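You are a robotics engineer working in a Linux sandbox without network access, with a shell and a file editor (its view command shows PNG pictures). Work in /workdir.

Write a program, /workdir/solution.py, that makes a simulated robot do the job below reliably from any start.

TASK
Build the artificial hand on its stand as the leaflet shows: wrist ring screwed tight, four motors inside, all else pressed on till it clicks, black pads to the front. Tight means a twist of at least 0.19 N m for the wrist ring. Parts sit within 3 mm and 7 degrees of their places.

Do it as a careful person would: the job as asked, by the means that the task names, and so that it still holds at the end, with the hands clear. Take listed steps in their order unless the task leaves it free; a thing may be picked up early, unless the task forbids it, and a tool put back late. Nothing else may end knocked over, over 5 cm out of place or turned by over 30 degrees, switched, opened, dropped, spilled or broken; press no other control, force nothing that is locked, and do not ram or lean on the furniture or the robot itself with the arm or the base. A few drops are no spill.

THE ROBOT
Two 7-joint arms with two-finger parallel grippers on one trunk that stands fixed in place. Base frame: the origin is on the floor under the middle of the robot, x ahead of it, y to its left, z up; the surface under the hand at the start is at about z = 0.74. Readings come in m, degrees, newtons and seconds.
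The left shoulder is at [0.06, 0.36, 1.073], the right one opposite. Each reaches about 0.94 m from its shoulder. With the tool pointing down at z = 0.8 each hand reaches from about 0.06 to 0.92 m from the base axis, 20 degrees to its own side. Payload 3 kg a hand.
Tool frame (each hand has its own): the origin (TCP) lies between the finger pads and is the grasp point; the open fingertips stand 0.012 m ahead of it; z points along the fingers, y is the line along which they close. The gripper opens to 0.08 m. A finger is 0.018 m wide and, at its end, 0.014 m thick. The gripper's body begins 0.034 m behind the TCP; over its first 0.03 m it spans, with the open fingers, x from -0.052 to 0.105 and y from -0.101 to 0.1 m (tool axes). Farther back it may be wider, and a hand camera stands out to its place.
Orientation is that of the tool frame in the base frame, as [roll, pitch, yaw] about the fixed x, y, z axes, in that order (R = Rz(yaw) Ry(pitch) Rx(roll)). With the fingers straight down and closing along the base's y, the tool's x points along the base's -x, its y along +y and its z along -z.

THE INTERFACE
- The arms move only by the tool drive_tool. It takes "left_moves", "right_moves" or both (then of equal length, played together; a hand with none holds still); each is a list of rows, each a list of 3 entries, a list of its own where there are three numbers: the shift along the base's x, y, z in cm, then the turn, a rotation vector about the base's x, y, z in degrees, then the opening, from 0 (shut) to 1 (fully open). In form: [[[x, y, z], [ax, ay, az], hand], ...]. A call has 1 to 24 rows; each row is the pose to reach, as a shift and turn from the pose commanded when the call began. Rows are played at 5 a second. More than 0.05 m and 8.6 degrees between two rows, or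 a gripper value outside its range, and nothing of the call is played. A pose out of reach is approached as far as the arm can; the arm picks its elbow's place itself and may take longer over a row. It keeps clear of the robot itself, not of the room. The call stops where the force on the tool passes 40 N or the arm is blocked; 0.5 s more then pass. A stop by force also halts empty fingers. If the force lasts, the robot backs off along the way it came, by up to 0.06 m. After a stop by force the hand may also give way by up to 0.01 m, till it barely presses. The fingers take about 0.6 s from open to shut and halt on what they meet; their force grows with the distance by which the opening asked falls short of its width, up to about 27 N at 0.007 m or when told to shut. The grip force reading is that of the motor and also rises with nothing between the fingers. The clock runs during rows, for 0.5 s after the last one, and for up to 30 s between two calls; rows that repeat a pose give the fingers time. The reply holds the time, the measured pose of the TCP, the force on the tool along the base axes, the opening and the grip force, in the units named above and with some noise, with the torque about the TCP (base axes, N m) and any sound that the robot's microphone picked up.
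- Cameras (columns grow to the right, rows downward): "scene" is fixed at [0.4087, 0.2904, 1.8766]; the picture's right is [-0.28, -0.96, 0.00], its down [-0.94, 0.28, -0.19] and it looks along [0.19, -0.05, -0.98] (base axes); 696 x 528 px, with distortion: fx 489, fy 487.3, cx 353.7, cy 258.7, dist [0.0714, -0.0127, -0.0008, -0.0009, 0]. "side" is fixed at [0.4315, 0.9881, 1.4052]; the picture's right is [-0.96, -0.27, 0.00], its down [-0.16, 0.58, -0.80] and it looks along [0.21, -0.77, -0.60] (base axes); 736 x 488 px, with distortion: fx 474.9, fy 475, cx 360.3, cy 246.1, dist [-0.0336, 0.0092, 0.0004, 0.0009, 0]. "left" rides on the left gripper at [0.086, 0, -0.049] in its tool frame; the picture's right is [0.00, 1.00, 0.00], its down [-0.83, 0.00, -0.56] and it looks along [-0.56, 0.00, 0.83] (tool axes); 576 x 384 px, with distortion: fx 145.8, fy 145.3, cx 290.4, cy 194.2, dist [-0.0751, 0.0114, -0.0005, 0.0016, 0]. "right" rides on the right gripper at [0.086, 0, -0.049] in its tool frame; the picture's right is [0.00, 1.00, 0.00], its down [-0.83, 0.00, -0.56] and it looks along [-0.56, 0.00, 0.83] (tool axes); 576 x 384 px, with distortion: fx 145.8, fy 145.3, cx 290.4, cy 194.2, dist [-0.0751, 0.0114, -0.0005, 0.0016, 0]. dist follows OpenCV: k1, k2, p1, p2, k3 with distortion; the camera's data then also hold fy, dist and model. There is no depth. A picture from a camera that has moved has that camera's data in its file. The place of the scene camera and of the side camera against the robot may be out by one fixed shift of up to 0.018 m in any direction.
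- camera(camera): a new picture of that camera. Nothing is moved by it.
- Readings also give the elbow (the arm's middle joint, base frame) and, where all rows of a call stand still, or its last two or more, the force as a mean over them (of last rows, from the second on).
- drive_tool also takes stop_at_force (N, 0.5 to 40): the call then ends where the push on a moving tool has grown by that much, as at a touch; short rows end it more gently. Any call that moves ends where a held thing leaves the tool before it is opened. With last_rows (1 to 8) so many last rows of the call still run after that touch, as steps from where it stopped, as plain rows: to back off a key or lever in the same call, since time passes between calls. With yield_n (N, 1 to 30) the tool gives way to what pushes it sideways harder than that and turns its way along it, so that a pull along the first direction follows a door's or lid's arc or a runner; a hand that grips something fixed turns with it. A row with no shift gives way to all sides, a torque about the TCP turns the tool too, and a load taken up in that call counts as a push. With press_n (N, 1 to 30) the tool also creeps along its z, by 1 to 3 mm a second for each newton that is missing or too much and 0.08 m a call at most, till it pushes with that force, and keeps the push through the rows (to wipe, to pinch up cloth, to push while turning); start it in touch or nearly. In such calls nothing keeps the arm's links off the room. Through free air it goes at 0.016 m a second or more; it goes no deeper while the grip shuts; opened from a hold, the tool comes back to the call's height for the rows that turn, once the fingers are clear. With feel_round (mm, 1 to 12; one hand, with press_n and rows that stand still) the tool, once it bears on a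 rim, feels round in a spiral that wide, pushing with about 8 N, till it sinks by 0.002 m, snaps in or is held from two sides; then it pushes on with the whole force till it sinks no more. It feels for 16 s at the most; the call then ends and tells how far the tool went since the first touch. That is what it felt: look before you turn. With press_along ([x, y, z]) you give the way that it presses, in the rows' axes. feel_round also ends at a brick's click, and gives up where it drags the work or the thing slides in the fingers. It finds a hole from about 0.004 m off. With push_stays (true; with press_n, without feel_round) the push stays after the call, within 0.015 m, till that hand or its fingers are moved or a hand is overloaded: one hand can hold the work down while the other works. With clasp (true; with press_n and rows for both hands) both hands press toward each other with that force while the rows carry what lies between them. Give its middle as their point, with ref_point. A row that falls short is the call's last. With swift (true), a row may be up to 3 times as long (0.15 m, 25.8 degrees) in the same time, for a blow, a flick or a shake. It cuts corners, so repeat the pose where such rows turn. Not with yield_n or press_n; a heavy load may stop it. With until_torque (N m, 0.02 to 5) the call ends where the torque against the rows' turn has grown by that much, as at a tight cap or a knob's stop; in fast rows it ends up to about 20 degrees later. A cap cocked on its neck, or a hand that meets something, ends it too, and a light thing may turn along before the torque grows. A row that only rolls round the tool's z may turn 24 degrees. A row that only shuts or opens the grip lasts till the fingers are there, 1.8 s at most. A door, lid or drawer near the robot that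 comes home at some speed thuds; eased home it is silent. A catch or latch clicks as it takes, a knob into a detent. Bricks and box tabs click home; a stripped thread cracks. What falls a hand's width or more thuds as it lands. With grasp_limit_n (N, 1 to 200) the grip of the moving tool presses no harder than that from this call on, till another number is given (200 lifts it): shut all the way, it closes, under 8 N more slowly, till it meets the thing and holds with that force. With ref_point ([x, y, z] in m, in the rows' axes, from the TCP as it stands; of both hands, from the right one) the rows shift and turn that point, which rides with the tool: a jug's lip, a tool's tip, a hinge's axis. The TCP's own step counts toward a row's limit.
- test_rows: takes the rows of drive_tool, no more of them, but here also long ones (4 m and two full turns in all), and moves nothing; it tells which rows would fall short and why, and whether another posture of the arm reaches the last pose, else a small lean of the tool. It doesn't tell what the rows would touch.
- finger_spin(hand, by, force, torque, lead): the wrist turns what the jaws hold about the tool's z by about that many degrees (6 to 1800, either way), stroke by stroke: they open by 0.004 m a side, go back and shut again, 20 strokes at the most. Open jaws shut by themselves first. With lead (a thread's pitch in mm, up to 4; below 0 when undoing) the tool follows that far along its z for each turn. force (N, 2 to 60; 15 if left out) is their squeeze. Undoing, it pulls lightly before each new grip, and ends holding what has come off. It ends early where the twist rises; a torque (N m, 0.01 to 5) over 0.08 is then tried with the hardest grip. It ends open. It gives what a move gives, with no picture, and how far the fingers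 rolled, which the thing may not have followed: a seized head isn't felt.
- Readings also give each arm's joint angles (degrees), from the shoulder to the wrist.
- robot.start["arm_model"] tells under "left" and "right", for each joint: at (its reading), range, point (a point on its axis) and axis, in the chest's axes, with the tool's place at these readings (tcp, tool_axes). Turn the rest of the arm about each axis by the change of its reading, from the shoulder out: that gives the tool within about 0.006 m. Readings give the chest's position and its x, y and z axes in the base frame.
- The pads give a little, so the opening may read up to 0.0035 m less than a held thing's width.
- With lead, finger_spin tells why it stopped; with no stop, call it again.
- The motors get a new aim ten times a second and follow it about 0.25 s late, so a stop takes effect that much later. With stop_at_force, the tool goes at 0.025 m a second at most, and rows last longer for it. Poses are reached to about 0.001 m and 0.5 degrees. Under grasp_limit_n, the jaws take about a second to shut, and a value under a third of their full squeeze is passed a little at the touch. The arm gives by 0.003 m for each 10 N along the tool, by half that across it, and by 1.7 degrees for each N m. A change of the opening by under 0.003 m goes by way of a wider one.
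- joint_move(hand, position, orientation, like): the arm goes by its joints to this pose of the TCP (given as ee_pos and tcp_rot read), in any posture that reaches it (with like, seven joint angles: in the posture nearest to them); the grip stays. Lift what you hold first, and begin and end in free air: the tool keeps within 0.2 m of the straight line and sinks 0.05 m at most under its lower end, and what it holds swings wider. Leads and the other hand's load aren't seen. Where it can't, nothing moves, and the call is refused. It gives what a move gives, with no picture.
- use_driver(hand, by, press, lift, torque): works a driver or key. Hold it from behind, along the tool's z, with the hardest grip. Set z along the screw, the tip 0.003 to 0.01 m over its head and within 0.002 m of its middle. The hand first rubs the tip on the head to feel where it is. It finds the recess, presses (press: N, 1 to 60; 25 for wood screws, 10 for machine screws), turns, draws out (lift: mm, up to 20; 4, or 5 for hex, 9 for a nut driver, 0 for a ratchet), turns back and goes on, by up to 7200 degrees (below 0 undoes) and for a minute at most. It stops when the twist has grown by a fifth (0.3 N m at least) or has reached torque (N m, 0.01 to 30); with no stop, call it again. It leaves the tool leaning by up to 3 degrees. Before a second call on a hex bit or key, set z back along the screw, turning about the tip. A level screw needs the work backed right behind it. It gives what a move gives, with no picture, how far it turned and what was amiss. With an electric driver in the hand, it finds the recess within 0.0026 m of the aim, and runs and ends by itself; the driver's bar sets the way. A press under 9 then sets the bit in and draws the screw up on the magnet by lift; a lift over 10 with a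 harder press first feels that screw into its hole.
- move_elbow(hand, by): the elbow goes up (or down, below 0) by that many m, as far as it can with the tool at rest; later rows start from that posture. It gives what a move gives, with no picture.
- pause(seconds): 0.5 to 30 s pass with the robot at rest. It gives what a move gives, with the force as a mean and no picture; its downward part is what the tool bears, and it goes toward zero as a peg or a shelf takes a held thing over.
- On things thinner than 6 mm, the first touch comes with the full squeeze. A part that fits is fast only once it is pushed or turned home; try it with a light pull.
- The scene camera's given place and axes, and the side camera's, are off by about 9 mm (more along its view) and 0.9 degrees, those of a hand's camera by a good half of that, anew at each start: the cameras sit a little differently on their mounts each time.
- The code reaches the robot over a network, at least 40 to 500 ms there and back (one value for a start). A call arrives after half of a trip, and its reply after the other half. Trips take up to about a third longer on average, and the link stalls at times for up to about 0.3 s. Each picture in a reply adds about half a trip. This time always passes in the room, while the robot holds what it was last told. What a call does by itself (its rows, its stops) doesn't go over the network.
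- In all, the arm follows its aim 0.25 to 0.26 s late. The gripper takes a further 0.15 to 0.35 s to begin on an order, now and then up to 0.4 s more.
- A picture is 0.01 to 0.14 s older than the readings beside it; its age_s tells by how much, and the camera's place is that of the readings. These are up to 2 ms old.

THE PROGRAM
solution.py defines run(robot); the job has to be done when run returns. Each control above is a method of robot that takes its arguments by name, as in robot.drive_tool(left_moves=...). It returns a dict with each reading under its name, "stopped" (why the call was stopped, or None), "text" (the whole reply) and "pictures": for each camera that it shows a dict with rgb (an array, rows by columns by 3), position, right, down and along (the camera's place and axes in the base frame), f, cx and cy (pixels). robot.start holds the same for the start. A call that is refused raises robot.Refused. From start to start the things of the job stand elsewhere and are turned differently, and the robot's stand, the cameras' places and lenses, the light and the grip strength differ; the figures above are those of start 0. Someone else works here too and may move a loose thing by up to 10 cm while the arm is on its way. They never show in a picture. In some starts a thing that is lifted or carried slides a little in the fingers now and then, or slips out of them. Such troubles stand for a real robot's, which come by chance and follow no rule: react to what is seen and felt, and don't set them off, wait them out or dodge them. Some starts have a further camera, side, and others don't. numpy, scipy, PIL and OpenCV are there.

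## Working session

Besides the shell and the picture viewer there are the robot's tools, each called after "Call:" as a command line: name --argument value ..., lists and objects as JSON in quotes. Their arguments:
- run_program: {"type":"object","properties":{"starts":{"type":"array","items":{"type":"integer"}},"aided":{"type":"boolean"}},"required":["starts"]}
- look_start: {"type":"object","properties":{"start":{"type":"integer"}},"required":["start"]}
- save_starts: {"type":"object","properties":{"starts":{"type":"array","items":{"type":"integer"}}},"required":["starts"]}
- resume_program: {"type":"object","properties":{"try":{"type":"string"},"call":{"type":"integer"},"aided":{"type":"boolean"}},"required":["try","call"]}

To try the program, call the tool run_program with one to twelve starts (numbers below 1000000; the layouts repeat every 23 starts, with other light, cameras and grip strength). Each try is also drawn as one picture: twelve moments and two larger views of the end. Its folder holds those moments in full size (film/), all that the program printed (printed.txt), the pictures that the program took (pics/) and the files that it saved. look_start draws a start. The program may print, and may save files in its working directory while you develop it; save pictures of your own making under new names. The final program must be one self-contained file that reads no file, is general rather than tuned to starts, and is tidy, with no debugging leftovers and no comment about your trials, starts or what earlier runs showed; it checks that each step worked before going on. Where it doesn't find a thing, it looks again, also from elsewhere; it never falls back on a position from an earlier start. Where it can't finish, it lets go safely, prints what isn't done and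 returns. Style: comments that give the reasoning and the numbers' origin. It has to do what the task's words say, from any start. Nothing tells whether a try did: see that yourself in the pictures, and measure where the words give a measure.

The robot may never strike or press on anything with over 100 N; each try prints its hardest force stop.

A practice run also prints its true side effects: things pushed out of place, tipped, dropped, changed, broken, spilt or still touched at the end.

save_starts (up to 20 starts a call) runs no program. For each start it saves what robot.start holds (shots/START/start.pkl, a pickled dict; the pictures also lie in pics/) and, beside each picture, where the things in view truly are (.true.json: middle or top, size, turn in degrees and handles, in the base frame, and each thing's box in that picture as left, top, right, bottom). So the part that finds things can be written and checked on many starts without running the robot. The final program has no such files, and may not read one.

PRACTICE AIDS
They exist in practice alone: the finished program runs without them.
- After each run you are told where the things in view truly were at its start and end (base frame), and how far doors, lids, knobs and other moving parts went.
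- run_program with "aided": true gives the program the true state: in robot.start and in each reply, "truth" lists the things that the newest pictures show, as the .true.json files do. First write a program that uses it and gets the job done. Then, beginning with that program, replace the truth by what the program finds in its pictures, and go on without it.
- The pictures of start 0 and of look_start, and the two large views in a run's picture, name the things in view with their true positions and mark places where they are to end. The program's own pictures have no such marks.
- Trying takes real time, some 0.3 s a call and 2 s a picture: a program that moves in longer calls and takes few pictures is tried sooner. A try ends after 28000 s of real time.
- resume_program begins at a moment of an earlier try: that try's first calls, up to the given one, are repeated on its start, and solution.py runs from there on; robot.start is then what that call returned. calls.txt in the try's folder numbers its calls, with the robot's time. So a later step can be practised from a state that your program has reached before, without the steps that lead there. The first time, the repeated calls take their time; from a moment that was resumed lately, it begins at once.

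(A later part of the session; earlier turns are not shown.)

```bash
cd /workdir; ls; ls dev runs v; wc -l dev/*.py; cat dev/lib.py
```

```text
dev
pics
runs
shots
solution.py
start0
v
dev:
__pycache__
cal.py
fitall.py
geo.py
lib.py
load.py
models.py
sheet.py
x0left.npy
x0right.npy
x3left.npy
x3right.npy

runs:
003_start0
004_start0
005_start0
005_start3
006_start0
006_start3

v:
a.png
b.png
m0.png
m1.png
m2.png
m3.png
   54 dev/cal.py
   20 dev/fitall.py
  132 dev/geo.py
   84 dev/lib.py
    8 dev/load.py
   29 dev/models.py
   27 dev/sheet.py
  354 total
import numpy as np, pickle, cv2
from scipy.spatial.transform import Rotation as Rot
def rotv(v): return Rot.from_rotvec(v).as_matrix()
def logr(R): return Rot.from_matrix(R).as_rotvec()
def Rz(d): return rotv([0,0,np.radians(d)])
def Ry(d): return rotv([0,np.radians(d),0])
def Rx(d): return rotv([np.radians(d),0,0])
def T(R=None,p=None):
    M=np.eye(4)
    if R is not None: M[:3,:3]=R
    if p is not None: M[:3,3]=p
    return M
DOWN=np.diag([-1.,1,-1])
CAM=T(np.array([[0,1,0],[-0.827,0,-0.5622],[-0.5622,0,0.827]]).T,[0.086,0,-0.049])
class Kin:
    def __init__(s,m,chest):
        s.q0=np.radians(m['at']); s.lim=np.radians(m['range']); s.P=np.array(m['point'])+chest
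        s.A=np.array(m['axis']); s.A/=np.linalg.norm(s.A,axis=1)[:,None]
        u,_,vt=np.linalg.svd(np.array(m['tool_axes']).T)
        s.T0=T(u@vt,np.array(m['tcp'])+chest)
    def fk(s,q):
        M=np.eye(4); P=[];A=[]
        for i in range(7):
            P.append(M[:3,:3]@s.P[i]+M[:3,3]); A.append(M[:3,:3]@s.A[i])
            R=cv2.Rodrigues(s.A[i]*(q[i]-s.q0[i]))[0]
            M=M@T(R,s.P[i]-R@s.P[i])
        return M@s.T0,np.array(P),np.array(A)
    def ik(s,G,q,n=40):
        q=np.array(q,float)
        for _ in range(n):
            M,P,A=s.fk(q)
            e=np.r_[G[:3,3]-M[:3,3],0.3*cv2.Rodrigues(G[:3,:3]@M[:3,:3].T)[0].ravel()]
            if np.linalg.norm(e)<2e-4: break
            J=np.vstack([np.cross(A,M[:3,3]-P).T,0.3*A.T])
            dq=J.T@np.linalg.solve(J@J.T+1e-4*np.eye(6),e)
            dq*=min(1,0.3/np.abs(dq).max())
            q=np.clip(q+dq,s.lim[:,0]+0.06,s.lim[:,1]-0.06)
        return q,np.linalg.norm(e)
class Bot:
    def __init__(s,robot):
        s.r=robot; s.last=robot.start; s.n=0; s.grip={'left':1,'right':1}
        if 'arm_model' in robot.start:
            s.kin={h:Kin(robot.start['arm_model'][h],np.array(robot.start['chest position'])) for h in s.grip}
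        s.shots=[]; s.cmd={h:s.pose(h) for h in s.grip}
    def pose(s,h): return T(Rot.from_euler('xyz',s.last[h+'_tcp_rot'],degrees=True).as_matrix(),s.last[h+'_ee_pos'])
    def q(s,h): return np.radians(s.last[h+'_joint angles'])
    def call(s,name,**k):
        r=getattr(s.r,name)(**k)
        if 'left_ee_pos' in r: s.last=r
        return r
    def path(s,h,Gs,step=0.04,turn=8):
        A=s.cmd[h]; out=[]
        for G in Gs:
            w=logr(G[:3,:3]@A[:3,:3].T); d=G[:3,3]-A[:3,3]
            n=max(1,int(np.ceil(max(np.linalg.norm(d)/step,np.degrees(np.linalg.norm(w))/turn))))
            out+=[T(rotv(w*i/n)@A[:3,:3],A[:3,3]+d*i/n) for i in range(1,n+1)]
            A=G
        return out
    def feasible(s,h,Gs):
        q=s.q(h)
        for G in s.path(h,Gs):
            q,e=s.kin[h].ik(G,q)
            if e>1e-3: return False
        return True
    def move(s,h,*Gs,grip=None,step=0.04,turn=8,hold=0,**k):
        if grip is not None: s.grip[h]=grip
        P=s.path(h,Gs,step,turn); P+=[P[-1]]*hold
        A=s.cmd[h]
        while P:
            c,P=P[:24],P[24:]
            rows=[[list(100*(G[:3,3]-A[:3,3])),list(np.degrees(logr(G[:3,:3]@A[:3,:3].T))),s.grip[h]] for G in c]
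            r=s.call('drive_tool',**{h+'_moves':rows},**k)
            if r['stopped'] or any('out of reach' in x for x in r): print('STOP',r['stopped'],[x for x in r if 'out of reach' in x]); s.cmd[h]=s.pose(h); break
            A=s.cmd[h]=c[-1]
        return r
    def shot(s,cam,tag=''):
        r=s.call('camera',camera=cam); p=dict(r['pictures'][cam]); p['cam']=cam; p['tag']=tag
        p['truth']=r.get('truth')
        for h in s.grip: p['T'+h]=s.pose(h); p['C'+h]=s.cmd[h]; p[h+'_width']=s.last[h+'_width']
        s.shots.append(p); return p
    def save(s,name='shots.pkl'): pickle.dump(s.shots,open(name,'wb'))
    def show(s,h,tag=''):
        L=s.last; print(tag,'t',L['time'],L[h+'_ee_pos'],'err',np.round(1e3*(s.pose(h)-s.cmd[h])[:3,3],1),L[h+'_tcp_rot'],'F',L[h+'_ft_force'],L.get(h+'_mean force',''),'T',L[h+'_torque'],'w',L[h+'_width'],L[h+'_gripper_force'],'stop',L['stopped'],
            {k:v for k,v in L.items() if not k.startswith(('left_','right_','chest','left joints','right joints')) and k not in('text','time','stopped','truth','pictures','arm_model')})
```

```bash
cd /workdir; cat dev/geo.py; cat dev/models.py; cat dev/fitall.py; cat dev/load.py; cat dev/sheet.py; cat dev/cal.py
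```

```text
import sys; sys.path.insert(0,'/workdir/dev')
from load import *
from scipy.spatial import ConvexHull
def rect(z,hx,hy,r=0,cx=0,cy=0):
    if r<=0: return [(cx+a*hx,cy+b*hy,z) for a in(-1,1) for b in(-1,1)]
    return [(cx+a*(hx-r+r*np.cos(t)),cy+b*(hy-r+r*np.sin(t)),z) for a in(-1,1) for b in(-1,1) for t in(0,np.pi/4,np.pi/2)]
def circ(z,r,cx=0,cy=0,n=20):
    r=r*(1+(np.pi/n)**2/3)
    return [(cx+r*np.cos(t),cy+r*np.sin(t),z) for t in np.arange(n)*2*np.pi/n]
def box(z0,z1,hx,hy,cx=0,cy=0,r=0): return rect(z0,hx,hy,r,cx,cy)+rect(z1,hx,hy,r,cx,cy)
def rod(z0,z1,r,cx=0,cy=0,n=20): return circ(z0,r,cx,cy,n)+circ(z1,r,cx,cy,n)
def peg(z0,z1,hx,hy,cx=0,cy=0): return box(z0,z1-0.8,hx,hy,cx,cy)+rect(z1,hx-0.8,hy-0.8,0,cx,cy)
class Shape:
    def __init__(s,pieces):
        s.mat=np.array([m for m,_ in pieces]+['none']); V=[];PL=[];E=[];EF=[];EP=[];s.first=[];nv=npl=0
        for k,(m,v) in enumerate(pieces):
            v=np.array(v,float)*1e-3; h=ConvexHull(v)
            _,idx,inv=np.unique(np.round(h.equations*[1e3,1e3,1e3,1e5]),axis=0,return_index=True,return_inverse=True); inv=inv.ravel()
            for f,(tri,nb) in enumerate(zip(h.simplices,h.neighbors)):
                for c in range(3):
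                    if nb[c]>f and inv[f]!=inv[nb[c]]: E.append(np.delete(tri,c)+nv); EF.append((inv[f]+npl,inv[nb[c]]+npl)); EP.append(k)
            s.first.append(npl); V.append(v); PL.append(h.equations[idx]); nv+=len(v); npl+=len(idx)
        s.V=np.vstack(V); s.PL=np.vstack(PL); s.E=np.array(E); s.EF=np.array(EF); s.EP=np.array(EP)
    def cast(s,o,d):
        den=d@s.PL[:,:3].T; num=-(s.PL[:,:3]@o+s.PL[:,3]); t=num/np.where(den==0,1e-12,den)
        t0=np.maximum.reduceat(np.where(den<0,t,-np.inf),s.first,1); t1=np.minimum.reduceat(np.where(den>=0,t,np.inf),s.first,1)
        t0=np.where((t0<t1)&(t0>0),t0,np.inf); k=t0.argmin(1); t=t0.min(1)
        return np.where(np.isfinite(t),k,-1),t
    def contour(s,o,step):
        f=s.PL[:,:3]@o+s.PL[:,3]>0; e=np.flatnonzero(f[s.EF[:,0]]!=f[s.EF[:,1]])
        A,B=s.V[s.E[e,0]],s.V[s.E[e,1]]; m=np.cross(B-A,A-o); L=np.linalg.norm(m,axis=1)/np.linalg.norm(A-o,axis=1)
        cum=np.cumsum(L); at=np.arange(step/2,cum[-1],step); i=np.searchsorted(cum,at); t=1-(cum[i]-at)/L[i]
        P=A[i]+t[:,None]*(B-A)[i]; m=m[i]/np.linalg.norm(m[i],axis=1)[:,None]; e=e[i]
        m*=np.sign((m*(s.PL[s.EF[e,0],:3]+s.PL[s.EF[e,1],:3])).sum(1))[:,None]
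        ki,_=s.cast(o,P-3e-4*m-o); ko,to=s.cast(o,P+4e-4*m-o)
        ok=(ki==s.EP[e])&(s.mat[ko]!=s.mat[ki])&(to>1-0.004/np.linalg.norm(P-o,axis=1))&(s.mat[ki]!='skip')&(s.mat[ko]!='skip')
        return P[ok],m[ok],e[ok],t[ok],s.mat[ki[ok]],s.mat[ko[ok]]
def grip_shape(w):
    w*=500
    P=[('robot',box(-110,-33,33,103,r=12))]
    for sg in(-1,1):
        P.append(('robot',box(-11,13,10.5,8,0,sg*(w+7.5))))
        P.append(('robot',rect(-11,10.5,7,0,0,sg*(w+10))+rect(-34,12,8,0,0,sg*(w+20))))
    return Shape(P)
def inv(M): return np.linalg.inv(M)
def app(M,X): return X@M[:3,:3].T+M[:3,3]
def measure(p,uv,n,L,mi,mo):
    if 'fl' not in p:
        I=p['rgb'].astype(np.float32); p['fl']=I
    s=np.arange(-L-1,L+1.01,0.5); tg=n[:,::-1]*[1,-1]
    pr=0
    for a in(-0.6,0.6):
        q=(uv[:,None]+a*tg[:,None]+s[None,:,None]*n[:,None]).astype(np.float32)
        pr=pr+cv2.remap(p['fl'],q[...,0],q[...,1],cv2.INTER_CUBIC)/2
    g=pr[:,2:]-pr[:,:-2]; s=s[1:-1]
    lum=g.mean(-1); ch=np.linalg.norm(g-lum[...,None],axis=-1)
    dark_in=np.isin(mi,('black','hole')); dark_out=np.isin(mo,('black','hole'))&~dark_in
    lum=np.where(dark_in[:,None],np.maximum(lum,0),np.where(dark_out[:,None],np.maximum(-lum,0),lum))
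    st=np.hypot(lum,2*ch)
    pk=(st[:,1:-1]>=st[:,:-2])&(st[:,1:-1]>st[:,2:])
    sc=np.where(pk,np.sqrt(st[:,1:-1])*np.exp(-0.5*(s[1:-1]/(0.7*L))**2),0); k=sc.argmax(1)+1; r=np.arange(len(k))
    a,b,c=st[r,k-1],st[r,k],st[r,k+1]
    off=s[k]+0.25*(a-c)/np.minimum(a-2*b+c,-1e-6)
    w=np.where(sc.max(1)>0,b*b/(b*b+10**2),0)
    return np.where(w>0,off,0),w
def observe(sh,P,p,L,px=2.0):
    C=p['C']; o=app(inv(P),C[:3,3]); step=px*np.linalg.norm(o-sh.V.mean(0))/p['f']
    X,m,e,t,mi,mo=sh.contour(o,step); W=app(P,X); Wm=m@P[:3,:3].T
    Xc=app(inv(C),W); ok=Xc[:,2]>0.4*np.linalg.norm(Xc,axis=1)
    uv=pix(p,Xc); ok&=(uv>6).all(1)&(uv<[570,378]).all(1)
    if 'gs' not in p: p['gs']=grip_shape(p[p['cam']+'_width'])
    Ti=inv(p['T'+p['cam']]); oo=app(Ti,C[:3,3]); ok&=p['gs'].cast(oo,app(Ti,W)-oo)[1]>1
    X,W,Wm,e,t,mi,mo,uv=[a[ok] for a in(X,W,Wm,e,t,mi,mo,uv)]
    if len(X)==0: return None
    tg=proj(p,C,W+1e-4*np.cross(Wm,W-C[:3,3]))-uv; n=tg[:,::-1]*[1,-1]; n/=np.linalg.norm(n,axis=1)[:,None]
    n*=np.sign(((proj(p,C,W+1e-4*Wm)-uv)*n).sum(1))[:,None]
    off,w=measure(p,uv,n,L,mi,mo)
    return dict(X=X,e=e,t=t,uv=uv,n=n,off=off,w=w)
def overlay(sh,P,p,k=5,size=400):
    ob=observe(sh,P,p,2,1.5)
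    if ob is None: return np.zeros((size,size,3),np.uint8)
    lo,hi=ob['uv'].min(0),ob['uv'].max(0); c=(lo+hi)/2; k=size/((hi-lo).max()+14)
    M=np.array([[-k,0,size/2+k*c[0]],[0,-k,size/2+k*c[1]]])
    im=cv2.warpAffine(p['rgb'],M,(size,size),flags=cv2.INTER_CUBIC); im=np.clip(255*(im/255.)**0.7,0,255).astype(np.uint8)
    for q,o,w in zip(ob['uv']@M[:,:2].T+M[:,2],ob['off'],ob['w']):
        cv2.circle(im,tuple(np.round(q*8).astype(int)),8,(0,255,0) if abs(o)<0.6 and w>0.2 else (255,0,0),-1,cv2.LINE_AA,3)
    return im
def fit_shape(build,par,groups,fixed=(),Ls=(6,4,4,3,3,2,2,1.5,1.5,1.5),sig=1.5,quiet=False):
    "groups: [pose, pictures, free dofs]"
    names=[k for k in par if k not in fixed]; par=dict(par); par0=dict(par)
    for it,L in enumerate(Ls):
        sh=Shape(build(**par)); dV=[]
        for k in names: dV.append((np.vstack([v for _,v in build(**{**par,k:par[k]+0.01})])*1e-3-sh.V)/0.01)
        n=len(names)+6*len(groups); H=np.zeros((n,n)); g=np.zeros(n); res=[]
        for gi,(P,pics,dof) in enumerate(groups):
            for p in pics:
                ob=observe(sh,P,p,L)
                if ob is None: continue
                J=np.zeros((len(ob['X']),n)); f=lambda Q,X:((proj(p,p['C'],app(Q,X))-ob['uv'])*ob['n']).sum(1)
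                a,b=sh.E[ob['e']].T; t=ob['t'][:,None]
                for j,d in enumerate(dV): J[:,j]=f(P,ob['X']+0.01*((1-t)*d[a]+t*d[b]))/0.01
                for j in dof:
                    x=np.zeros(6); x[j]=1e-5 if j<3 else 1e-2*np.pi/180; J[:,len(names)+6*gi+j]=f(P@D(x),ob['X'])/1e-2
                w=ob['w']/(1+(ob['off']/(L/3))**2); H+=J.T@(w[:,None]*J); g+=J.T@(w*ob['off']); res.append(ob['off'][ob['w']>0.3])
        for j,k in enumerate(names):
            ww=(1/sig**2)*(1 if it>1 else 100); H[j,j]+=ww; g[j]+=ww*(par0[k]-par[k])
        x=np.linalg.solve(H+1e-3*np.eye(n),g)
        for j,k in enumerate(names): par[k]+=x[j]
        for gi,G in enumerate(groups): G[0]=G[0]@D(x[len(names)+6*gi:][:6]*([1e-3]*3+[np.pi/180]*3))
    if not quiet:
        sd=np.sqrt(np.diag(np.linalg.inv(H+1e-3*np.eye(n))))
        print('med',np.median(np.abs(np.concatenate(res))).round(3),', '.join(f'{k}={par[k]:.1f}'+('?' if sd[j]>0.7 else '') for j,k in enumerate(names)))
        for P,_,_ in groups: print('   ',np.round(P[:3,3]*1e3,1),np.round(Rot.from_matrix(P[:3,:3]).as_euler('xyz',degrees=True),1))
    return par
def calib_on(items,x0=np.zeros(6),Ls=(3,3,2,2,1.5,1.5,1.5)):
    "items: [shape, pose, pictures, dofs]"
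    x=np.array(x0,float); sc=np.array([1e-3]*3+[np.pi/180]*3)
    for L in Ls:
        n=6+6*len(items); H=np.zeros((n,n)); g=np.zeros(n); res=[]
        for gi,(sh,P,pics,dof) in enumerate(items):
            for p in pics:
                p['C']=nominal(p)@D(x); ob=observe(sh,P,p,L)
                if ob is None: continue
                J=np.zeros((len(ob['X']),n)); f=lambda C,Q:((proj(p,C,app(Q,ob['X']))-ob['uv'])*ob['n']).sum(1)/1e-2
                for j in range(6):
                    d=np.eye(6)[j]*sc*1e-2; J[:,j]=f(nominal(p)@D(x+d),P)
                    if j in dof: J[:,6+6*gi+j]=f(p['C'],P@D(d))
                w=ob['w']/(1+(ob['off']/(L/3))**2); w*=min(1,60/w.sum()); H+=J.T@(w[:,None]*J); g+=J.T@(w*ob['off']); res.append(ob['off'][ob['w']>0.3])
        d=np.linalg.solve(H+1e-3*np.eye(n),g); x+=d[:6]*sc
        for gi,it in enumerate(items): it[1]=it[1]@D(d[6+6*gi:][:6]*sc)
    print('med',np.median(np.abs(np.concatenate(res))).round(3),np.round(x/sc,2),'sd',np.round(np.sqrt(np.diag(np.linalg.inv(H+1e-3*np.eye(n))))[:6],2),np.round(items[0][1][:3,3]*1e3,1))
    return x
from geo import *
def stand(R=60,r1=19,z1=34,r2=13.5,z2=52,px=9,py=5,z3=72,lx=21.5,ly=5.5,lc=-44):
    return [('metal',rod(0,11,R,n=48)+circ(12,R-1,n=48)),('metal',rod(12,z1,r1)),('metal',rod(z1,z2,r2)),('steel',peg(z2,z3,px,py)),('black',box(11,12.3,lx,ly,0,lc))]
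def link(hx=8.3,hy=9,h=41,c=1.5,px=3.2,py=4,pz=49.5,ax=6,a0=13,a1=34,ay=1.3):
    return [('white',rect(0,hx-c,hy-c,1.5)+box(c,h-2*c,hx,hy,r=2.5)+rect(h,hx-c,hy-c,1.5)),('steel',peg(h,pz,px,py)),('black',box(a0,a1,ax,1+ay/2,0,-hy-ay/2+1))]
def tip(hx=8.3,hy=8.5,z1=11,z2=29,y2=-2.3,hx2=8,hy2=8.5,z3=39,y3=-5,hx3=6.7,hy3=7,z4=43,y4=-6,hx4=4,hy4=4,a0=15,a1=39,ay0=-10,ay1=-13,ax=5.5):
    return [('white',box(0,z1,hx,hy,r=2)),('white',rect(z1,hx,hy,2)+rect(z2,hx2,hy2,2,0,y2)+rect(z3,hx3,hy3,2,0,y3)+rect(z4,hx4,hy4,2,0,y4)),
            ('black',rect(a0,ax,1.5,0,0,ay0+1.5)+rect(a1,ax,1.5,0,0,ay1+1.5))]
def ttip(hx=10,hy=10,z1=9,z2=24,y2=-2,hx2=10,hy2=10,z3=32,y3=-4,hx3=8,hy3=8,z4=36,y4=-5,hx4=5,hy4=5,a0=12,a1=32,ay0=-11.5,ay1=-13.5,ax=7):
    return [('yellow' if m=='white' else m,v) for m,v in tip(hx,hy,z1,z2,y2,hx2,hy2,z3,y3,hx3,hy3,z4,y4,hx4,hy4,a0,a1,ay0,ay1,ax)]
def tlink(hx=10,hy=10.5,z1=11,h=35,x2=12,hx2=10,px=3.2,py=4,pz=43.5,pxc=12,a0=14,a1=28,ax=6.5,ax0=1.5,ax1=8.5,ay=1.3):
    return [('yellow',rect(0,hx-1.5,hy-1.5,1.5)+box(1.5,z1,hx,hy,r=2.5)),('yellow',rect(z1,hx,hy,2.5)+rect(h-1.5,hx2,hy,2.5,x2)+rect(h,hx2-1.5,hy-1.5,1.5,x2)),('steel',peg(h,pz,px,py,pxc)),
            ('black',rect(a0,ax,1+ay/2,0,ax0,-hy-ay/2+1)+rect(a1,ax,1+ay/2,0,ax1,-hy-ay/2+1))]
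def motor(r=6,z1=22,h=34): return [('mirror',rod(0,z1,r,n=16)),('gold',rod(z1,h-1,r,n=16)+circ(h,r-1,n=16))]
def batt(hx=16,hy=6,h=45,lx=13,l0=22,l1=37): return [('orange',box(0,h,hx,hy)),('black',box(l0,l1,lx,hy+0.2))]
def ring(R=22,h=20,r=14): return [('blue',rod(0,h,R,n=24)),('any',rod(h-1,h+0.05,r,n=24))]
def bar(hx=42,hy=15,h=19,c=1.5,p=21,k0=20,k1=25,k2=28,k3=25,kx=9.5,ky=11,px=3.2,py=4,pz=8.5,ax=38,a0=3,a1=16,ay=1.5):
    P=[('dark',rect(0,hx-c,hy-c,1.5)+box(c,h-c,hx,hy,r=3)+rect(h,hx-c,hy-c,1.5)),('black',box(a0,a1,ax,1+ay/2,0,-hy-ay/2+1))]
    for i,k in enumerate((k0,k1,k2,k3)): P+=[('dark',box(h-1,k,kx,ky,(i-1.5)*p)),('steel',peg(k,k+pz,px,py,(i-1.5)*p))]
    return P
def palm(hx=42,hy=15.5,h=73,c=3,z1=33,bx=22,by=13,p=21,r=6.3,ay=1.5,a0=16,a1=36,a2=65,ax0=18,ax1=32,ax2=34,kx=21,ky=35,k0=28,k1=54,lx=68,ly=10,lz=34,lz1=28,lz0=10,lx0=28,tx=56,tz=42.5,px=3.2,py=4,wall=2.5):
    P=[('white',rect(0,bx,by,4)+box(z1,h-c,hx,hy,r=5)+rect(h,hx-c,hy-c,3)),
       ('black',sum([rect(z,a,2+ay/2,0,0,-hy-ay/2+2) for z,a in((a0,ax0),(a1,ax1),(a2,ax2))],[])),
       ('dark',box(k0,k1,kx,(ky-hy+2)/2,0,(ky+hy-2)/2)),('black',box(k1-1,k1+0.05,kx-wall,(ky-hy-2*wall)/2,0,(ky+hy)/2)),
       ('white',box(lz1,lz,(lx-30)/2,ly,(lx+30)/2,r=3)+rect(lz0,2,ly,0,lx0)),('steel',peg(lz,tz,px,py,tx))]
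    return P+[('hole',rod(h-1,h+0.05,r,(i-1.5)*p,n=16)) for i in range(4)]
def defaults(f):
    import inspect; return {k:float(v.default) for k,v in inspect.signature(f).parameters.items()}
def at(x,y,yaw,z=0.74): return T(Rz(yaw),[x,y,z])
from models import *
S4=load(4,0); S5=load(5,0); S=load(6,0); S3=load(6,3)
PL=(0,1,5); ALL=range(6); ims=[]
def go(f,groups,fixed=(),show=3,**k):
    print(f.__name__)
    par=fit_shape(f,defaults(f),groups,fixed,**k); sh=Shape(f(**par))
    for P,pics,_ in groups:
        for p in pics[:show]: ims.append(overlay(sh,P,p,size=330))
for w in sys.argv[1:]:
    if w=='stand': go(stand,[[at(.760,.110,-90),[S4[i] for i in(8,11,1,2,3,4,5,6,7,9,10,12,13,14,15)],(0,1,2,5)]],Ls=(4,3,3,2,2,1.5,1.5),sig=3)
    if w=='palm': go(palm,[[at(.555,-.022,0),[S[29],S[30]],PL],[at(.555,-.026,180),[S[32],S[33]],PL],[at(.7125,.199,-7),S4[10:16],PL]],sig=3)
    if w=='link': go(link,[[at(.555,-.024,0),[S[12],S[13]],PL],[at(.555,-.026,180),[S[15],S[16]],PL],[at(.553,.416,73),S4[24:30],PL]],show=2)
    if w=='tip': go(tip,[[at(.552,-.026,90),S5[34:38],PL],[at(.558,-.025,-90),S5[39:43],PL]],show=3)
    if w=='tlink': go(tlink,[[at(.548,-.024,0),S3[10:12],PL],[at(.561,-.026,180),S3[13:15],PL],[at(.847,.356,-148),S4[16:20],PL]],show=2)
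    if w=='motor': go(motor,[[at(.555,-.025,0),S[19:21],(0,1)]])
    if w=='batt': go(batt,[[at(.554,-.025,0),S[1:3],PL],[at(.555,-.025,180),S[4:6],PL]],show=1)
    if w=='ring': go(ring,[[at(.555,.225,0),[S5[8]],(0,1)],[at(.591,.129,0),[S4[0],S4[10],S4[27],S4[13],S4[14]],(0,1)]],show=2)
    if w=='bar': go(bar,[[T(Ry(-7),[.556,-.025,.7455]),S3[2:4],ALL],[T(Rz(180)@Ry(7),[.555,-.026,.7455]),S3[5:7],ALL],[at(.874,.087,126),[S4[i] for i in(16,17,18,19,20,21,22,23,1,2,3,4,5)],PL]],show=2,sig=3)
    if w=='ttip': go(ttip,[[at(.548,-.166,13),[S[i] for i in(1,12,19,15)]+[S5[i] for i in(36,41,37)],PL],[at(.555,-.024,0),[S[24]],PL],[at(.555,-.026,180),[S[26]],PL]],show=4,sig=4,Ls=(6,6,5,4,4,3,3,2,2,1.5,1.5))
sheet(ims,6,'a.png')
import sys; sys.path.insert(0,'/workdir/dev')
from sheet import *
from cal import *
def load(run,st):
    S=pickle.load(open(f'/workdir/runs/{run:03d}_start{st}/shots.pkl','rb'))
    for p in S:
        if p['cam'] in('left','right'): p['C']=nominal(p)@D(np.load(f'/workdir/dev/x{st}{p["cam"]}.npy'))
    return S
import sys,pickle,cv2,numpy as np
def sheet(ims,cols,name):
    h=max(i.shape[0] for i in ims); w=max(i.shape[1] for i in ims)
    ims=[np.pad(i,((0,h-i.shape[0]),(0,w-i.shape[1]),(0,0))) for i in ims]
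    while len(ims)%cols: ims.append(np.zeros_like(ims[0]))
    cv2.imwrite('/workdir/v/'+name,np.vstack([np.hstack(ims[i:i+cols]) for i in range(0,len(ims),cols)])[:,:,::-1])
def crop(p,box,k,tag=None):
    x0,y0,x1,y1=box
    im=cv2.resize(np.ascontiguousarray(p["rgb"][y0:y1,x0:x1][::-1,::-1]),None,fx=k,fy=k,interpolation=cv2.INTER_CUBIC)
    cv2.putText(im,tag if tag is not None else p.get('tag',''),(5,18),0,0.6,(255,255,0),1); return im
def ortho(p,C,o,ex,ey,xr,yr,res,grid=10,tag=''):
    "plane o+a*ex+b*ey, a right, b up, ranges in mm"
    from cal import proj
    a=np.arange(xr[0],xr[1],res); b=np.arange(yr[1],yr[0],-res)
    X=np.array(o)+a[None,:,None]*1e-3*np.array(ex)+b[:,None,None]*1e-3*np.array(ey)
    Xc=(X-C[:3,3])@C[:3,:3]
    uv=proj(p,C,X).astype(np.float32); uv[(Xc[...,2]<0.3*np.linalg.norm(Xc,axis=-1))]=-9
    im=cv2.remap(p['rgb'],uv[...,0],uv[...,1],cv2.INTER_CUBIC)
    im=np.clip(255*(im/255.)**0.75,0,255).astype(np.uint8)
    if grid:
        for u in np.arange(np.ceil(xr[0]/grid)*grid,xr[1],grid):
            x=int(round((u-xr[0])/res)); cv2.putText(im,'%d'%u,(x-8,im.shape[0]-3),0,0.33,(255,255,0),1)
            for v in np.arange(np.ceil(yr[0]/grid)*grid,yr[1],grid):
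                y=int(round((yr[1]-v)/res)); cv2.circle(im,(x,y),1,(255,0,0),-1)
                cv2.putText(im,'%d'%v,(0,y+3),0,0.33,(255,255,0),1)
    cv2.putText(im,tag,(25,14),0,0.5,(0,255,0),1)
    return im
import sys; sys.path.insert(0,'/workdir/dev')
from lib import *
from scipy.optimize import least_squares
def nominal(p):
    R=np.array([p['right'],p['down'],p['along']]).T
    u,_,vt=np.linalg.svd(R); return T(u@vt,p['position'])
def Kmat(p): return np.array([[p['f'],0,p['cx']],[0,p['fy'],p['cy']],[0,0,1.]])
def pix(p,Xc):
    x=Xc[...,0]/Xc[...,2]; y=Xc[...,1]/Xc[...,2]; r2=x*x+y*y
    k1,k2,p1,p2,k3=p['dist']; s=1+r2*(k1+r2*(k2+r2*k3))
    return np.stack([p['f']*(x*s+2*p1*x*y+p2*(r2+2*x*x))+p['cx'],p['fy']*(y*s+p1*(r2+2*y*y)+2*p2*x*y)+p['cy']],-1)
def proj(p,C,X): return pix(p,(X-C[:3,3])@C[:3,:3])
def norm(p,uv):
    return cv2.undistortPointsIter(np.array(uv,float).reshape(-1,1,2),Kmat(p),np.array(p['dist']),None,None,(3,30,1e-6)).reshape(-1,2)
def rays(p,C,uv):
    n=norm(p,uv); d=np.c_[n,np.ones(len(n))]@C[:3,:3].T; return d/np.linalg.norm(d,axis=1)[:,None]
def D(x): return T(rotv(x[3:6]),x[:3])
def tri2(o1,d1,o2,d2):
    b=(d1*d2).sum(1); w=o1-o2; d=d1@w; e=d2@w; den=np.maximum(1-b*b,1e-9)
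    s=(b*e-d)/den; t=(e-b*d)/den
    return s,t,o1+s[:,None]*d1,o2+t[:,None]*d2
def calibrate(S,verbose=True):
    sift=cv2.SIFT_create(contrastThreshold=0.02,enable_precise_upscale=True); F=[]
    for p in S:
        g=cv2.cvtColor(p['rgb'],cv2.COLOR_RGB2GRAY); m=np.zeros_like(g); m[8:225,40:540]=255
        k,d=sift.detectAndCompute(g,m); F.append((np.array([a.pt for a in k]),d,np.array([a.size for a in k])))
    C=[nominal(p) for p in S]; M=[]
    for i in range(len(S)):
        for j in range(i):
            if np.linalg.norm(C[i][:3,3]-C[j][:3,3])<0.02: continue
            m=[a for a,b in cv2.BFMatcher().knnMatch(F[i][1],F[j][1],k=2) if a.distance<0.7*b.distance and F[i][2][a.queryIdx]<8]
            if len(m)<5: continue
            a=np.c_[norm(S[i],F[i][0][[x.queryIdx for x in m]]),np.ones(len(m))]; b=np.c_[norm(S[j],F[j][0][[x.trainIdx for x in m]]),np.ones(len(m))]
            M.append((i,j,a/np.linalg.norm(a,axis=1)[:,None],b/np.linalg.norm(b,axis=1)[:,None]))
    def res(x):
        Cs=[c@D(x) for c in C]; out=[]
        for i,j,a,b in M:
            d1=a@Cs[i][:3,:3].T; d2=b@Cs[j][:3,:3].T; t=Cs[i][:3,3]-Cs[j][:3,3]
            n1=np.cross(t,d1); n2=np.cross(t,d2)
            out.append(146*(n1*d2).sum(1)/np.sqrt((n1**2).sum(1)+(n2**2).sum(1)))
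        return np.concatenate(out)
    x=np.zeros(6)
    for fs in (2,0.5,0.2):
        r=least_squares(res,x,loss='cauchy',f_scale=fs,x_scale=[1e-3]*3+[5e-3]*3); x=r.x
    e=res(x)
    if verbose:
        cov=np.linalg.inv(r.jac.T@r.jac)*0.04
        print(len(e),'med',np.median(np.abs(e)),'t mm',np.round(x[:3]*1e3,2),'r deg',np.round(np.degrees(x[3:]),3),'sd',np.round(np.sqrt(np.diag(cov))*[1e3,1e3,1e3,57,57,57],3))
    return x
if __name__=='__main__':
    S=[p for p in pickle.load(open(sys.argv[1],'rb')) if p['cam']==sys.argv[2]]
    rel=np.array([np.r_[(np.linalg.inv(p['T'+p['cam']])@nominal(p))[:3,3]*1e3,np.degrees(logr((np.linalg.inv(p['T'+p['cam']]@CAM)@nominal(p))[:3,:3]))] for p in S])
    print(rel.mean(0),rel.std(0))
    calibrate(S); calibrate(S[::2]); calibrate(S[1::2]); calibrate(S[:10])
```

```bash
cd /workdir/dev; python3 fitall.py tip tlink bar ttip; cat ../solution.py
```

```text
tip
med 0.256 hx=8.9, hy=8.7, z1=10.7, z2=28.3, y2=-2.2, hx2=8.8, hy2=8.9, z3=40.0, y3=-6.0, hx3=7.4, hy3=7.0, z4=44.0, y4=-7.9, hx4=4.4, hy4=3.9, a0=14.6, a1=40.2, ay0=-10.4, ay1=-14.4, ax=5.9
    [552.4 -24.3 740. ] [ 0.   0.  89.6]
    [558.4 -24.3 740. ] [  0.    0.  -90.7]
tlink
med 0.26 hx=10.3, hy=10.3, z1=11.0, h=33.5, x2=11.0, hx2=10.2, px=3.3, py=4.5, pz=43.8, pxc=12.1, a0=13.9, a1=27.6?, ax=7.1, ax0=1.3, ax1=9.4, ay=0.9
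    [547.8 -23.3 740. ] [0.  0.  0.5]
    [563.3 -26.7 740. ] [  0.    0.  179.9]
    [847.3 355.1 740. ] [   0.     0.  -148.2]
bar
med 0.272 hx=43.9, hy=14.9, h=18.6, c=2.1, p=21.0, k0=19.7, k1=23.8, k2=26.9, k3=23.8, kx=9.2, ky=10.0, px=3.3, py=4.3, pz=9.9, ax=38.8, a0=3.1, a1=15.0, ay=2.7
    [556.  -24.  744.8] [ 0.3 -7.  -0. ]
    [554.7 -27.5 744.9] [  0.    7.  179.8]
    [874.3  87.5 740. ] [  0.    0.  125.9]
ttip
med 0.242 hx=10.6, hy=8.3?, z1=10.0?, z2=25.6?, y2=-6.0?, hx2=10.5, hy2=10.0, z3=30.6?, y3=-4.3?, hx3=6.7?, hy3=7.7?, z4=35.0, y4=-9.3?, hx4=2.9?, hy4=7.9?, a0=11.9?, a1=34.1, ay0=-11.8?, ay1=-15.7?, ax=8.2
    [ 544.5 -162.4  740. ] [ 0.   0.  18.8]
    [553.4 -23.7 740. ] [0.  0.  0.2]
    [559.2 -25.2 740. ] [   0.     0.  -179.6]
import sys; sys.path.insert(0,'/workdir/dev')
from lib import *
def run(robot):
    b=Bot(robot)
    tr=robot.start['truth']
    def thing(name,near): 
        t=min((t for t in tr if t['name']==name),key=lambda t:np.hypot(t['centre'][0]-near[0],t['centre'][1]-near[1])); return np.array(t['centre'][:2]),t['yaw']
    park={'left':T(DOWN,[0.42,0.5,1.0]),'right':T(DOWN,[0.4,-0.45,1.0])}
    for h in park: b.move(h,park[h])
    def P(p,z,az): return T(Rz(az)@DOWN,[p[0],p[1],z])
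    def up(h,z=0.92):
        G=b.cmd[h].copy(); G[2,3]=z; b.move(h,G)
    def via(h,p,z,az):
        G=b.cmd[h]; a0=np.degrees(np.arctan2(-G[1,0],-G[0,0]))
        if h=='left' and a0>110: a0-=360
        if h=='right' and a0<-110: a0+=360
        b.move(h,P((G[:2,3]+p)/2,z,(a0+az)/2),P(p,z,az))
    def pick(h,p,z,az,tag):
        b.grip[h]=0.75; via(h,p,0.92,az); b.move(h,P(p,z+0.05,az),hold=2); b.move(h,P(p,z,az),step=0.02,hold=2); b.show(h,tag+' down')
        b.move(h,P(p,z,az),grip=0,hold=4); b.show(h,tag+' shut'); up(h); b.shot(h,tag+' held'); b.show(h,tag+' up')
    def put(h,p,z,az,tag):
        via(h,p,0.92,az); b.move(h,P(p,z+0.01,az),hold=1); b.move(h,P(p,z,az),step=0.004,hold=1); b.show(h,tag+' put')
        b.move(h,P(p,z,az),grip=0.75,hold=3); up(h)
    def view(h,tag,p,az,d,z,tilt):
        R=Rz(az)@Ry(-tilt)@DOWN
        c=np.array([p[0],p[1],z])-Rz(az)@[d,0,0]
        G=T(R,c-R@CAM[:3,3])
        if not b.feasible(h,[G]): print('skip',tag,az); return
        b.move(h,G,hold=2,grip=1); b.shot(h,f'{tag} {az}')
    def studio(h,name,p,az0,z,d,top,under=True,turns=(0,180)):
        S=np.array([0.555,-0.025])
        o='right' if h=='left' else 'left'
        pick(h,p,z,az0,name)
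        # underside, seen by the other hand
        s=1 if h=='left' else -1
        via(h,np.array([0.45,0.08*s]),0.98,0)
        if under: b.move(h,T(Rx(-90*s)@DOWN,[0.45,0.0,1.02]))
        R=Rx(90*s)@DOWN
        for dd,dx in ((0.10+z-0.74,0),)*under:
            V=T(R,[0.45+0.07+dx,-s*(dd-0.049),1.02]); V0=V.copy(); V0[1,3]-=0.15*s
            if b.feasible(o,[V0,V]):
                b.move(o,V0,V,hold=2,grip=1); b.shot(o,name+' under'); b.move(o,V0,park[o])
            else: print('skip under')
        b.move(h,P([0.45,0.08*s],0.98,0))
        for k,a in enumerate(turns):
            a=-s*a
            put(h,S,z,a,name)
            via(h,S,0.92,0)
            for az in (-80,-45,0,30) if h=='left' else (-80,-45,0,30):
                view(h,f'{name} {a}',S,az,d,max(0.785,top-0.01),50)
            up(h,0.92); view(h,f'{name} {a} top',S,0,0.01,top+0.075,0); up(h,0.92)
            if k<len(turns)-1: pick(h,S,z,0,name)
        pick(h,S,z,0,name); put(h,p,z,az0,name); via(h,np.array([0.45,0.4*s]),0.98,0)
    if thing('wrist ring',(0,0))[0][0]<0.6:
        studio('left','batt',np.array([0.647,0.041]),51,0.772,0.07,0.785,False)
        p,y=thing('wrist ring',(0,0)); studio('left','ring',p,0,0.755,0.07,0.76,False,(0,))
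        p,y=thing('finger link',(0.554,0.416)); studio('left','link',p,y,0.77,0.065,0.79,False)
        p,y=thing('finger motor',(0.666,0.646)); studio('left','motor',p,0,0.765,0.06,0.775,False,(0,))
        studio('right','ttip',np.array([0.548,-0.166]),13,0.765,0.065,0.785)
        p,y=thing('hand palm',(0,0)); studio('left','palm',p+Rz(y)[:2,:2]@[-0.011,-0.009],y,0.808,0.10,0.81,False)
        b.save()
    else:
        p,y=thing('knuckle bar',(0,0)); studio('left','bar',p,y,0.757,0.085,0.78)
        p,y=thing('thumb link',(0,0)); studio('left','tlink',p,y,0.765,0.065,0.785)
        b.save()
    for h in park:
        for az,t,x,y in ((0,0,0.7,0.1),(0,-12,0.65,0.06),(30,10,0.7,0.1),(-30,10,0.72,0.1),(0,25,0.76,0.08),(25,25,0.76,0.12),(-25,25,0.76,0.04),(0,25,0.76,0.0),(-60,0,0.66,0.05),(60,0,0.66,0.05)):
            G=T(Rz(az)@Ry(-t)@DOWN,[x,y,0.92])
            if b.feasible(h,[G]): b.move(h,G,hold=2,grip=1); b.shot(h,'cal')
        b.move(h,park[h])
    b.save()
```

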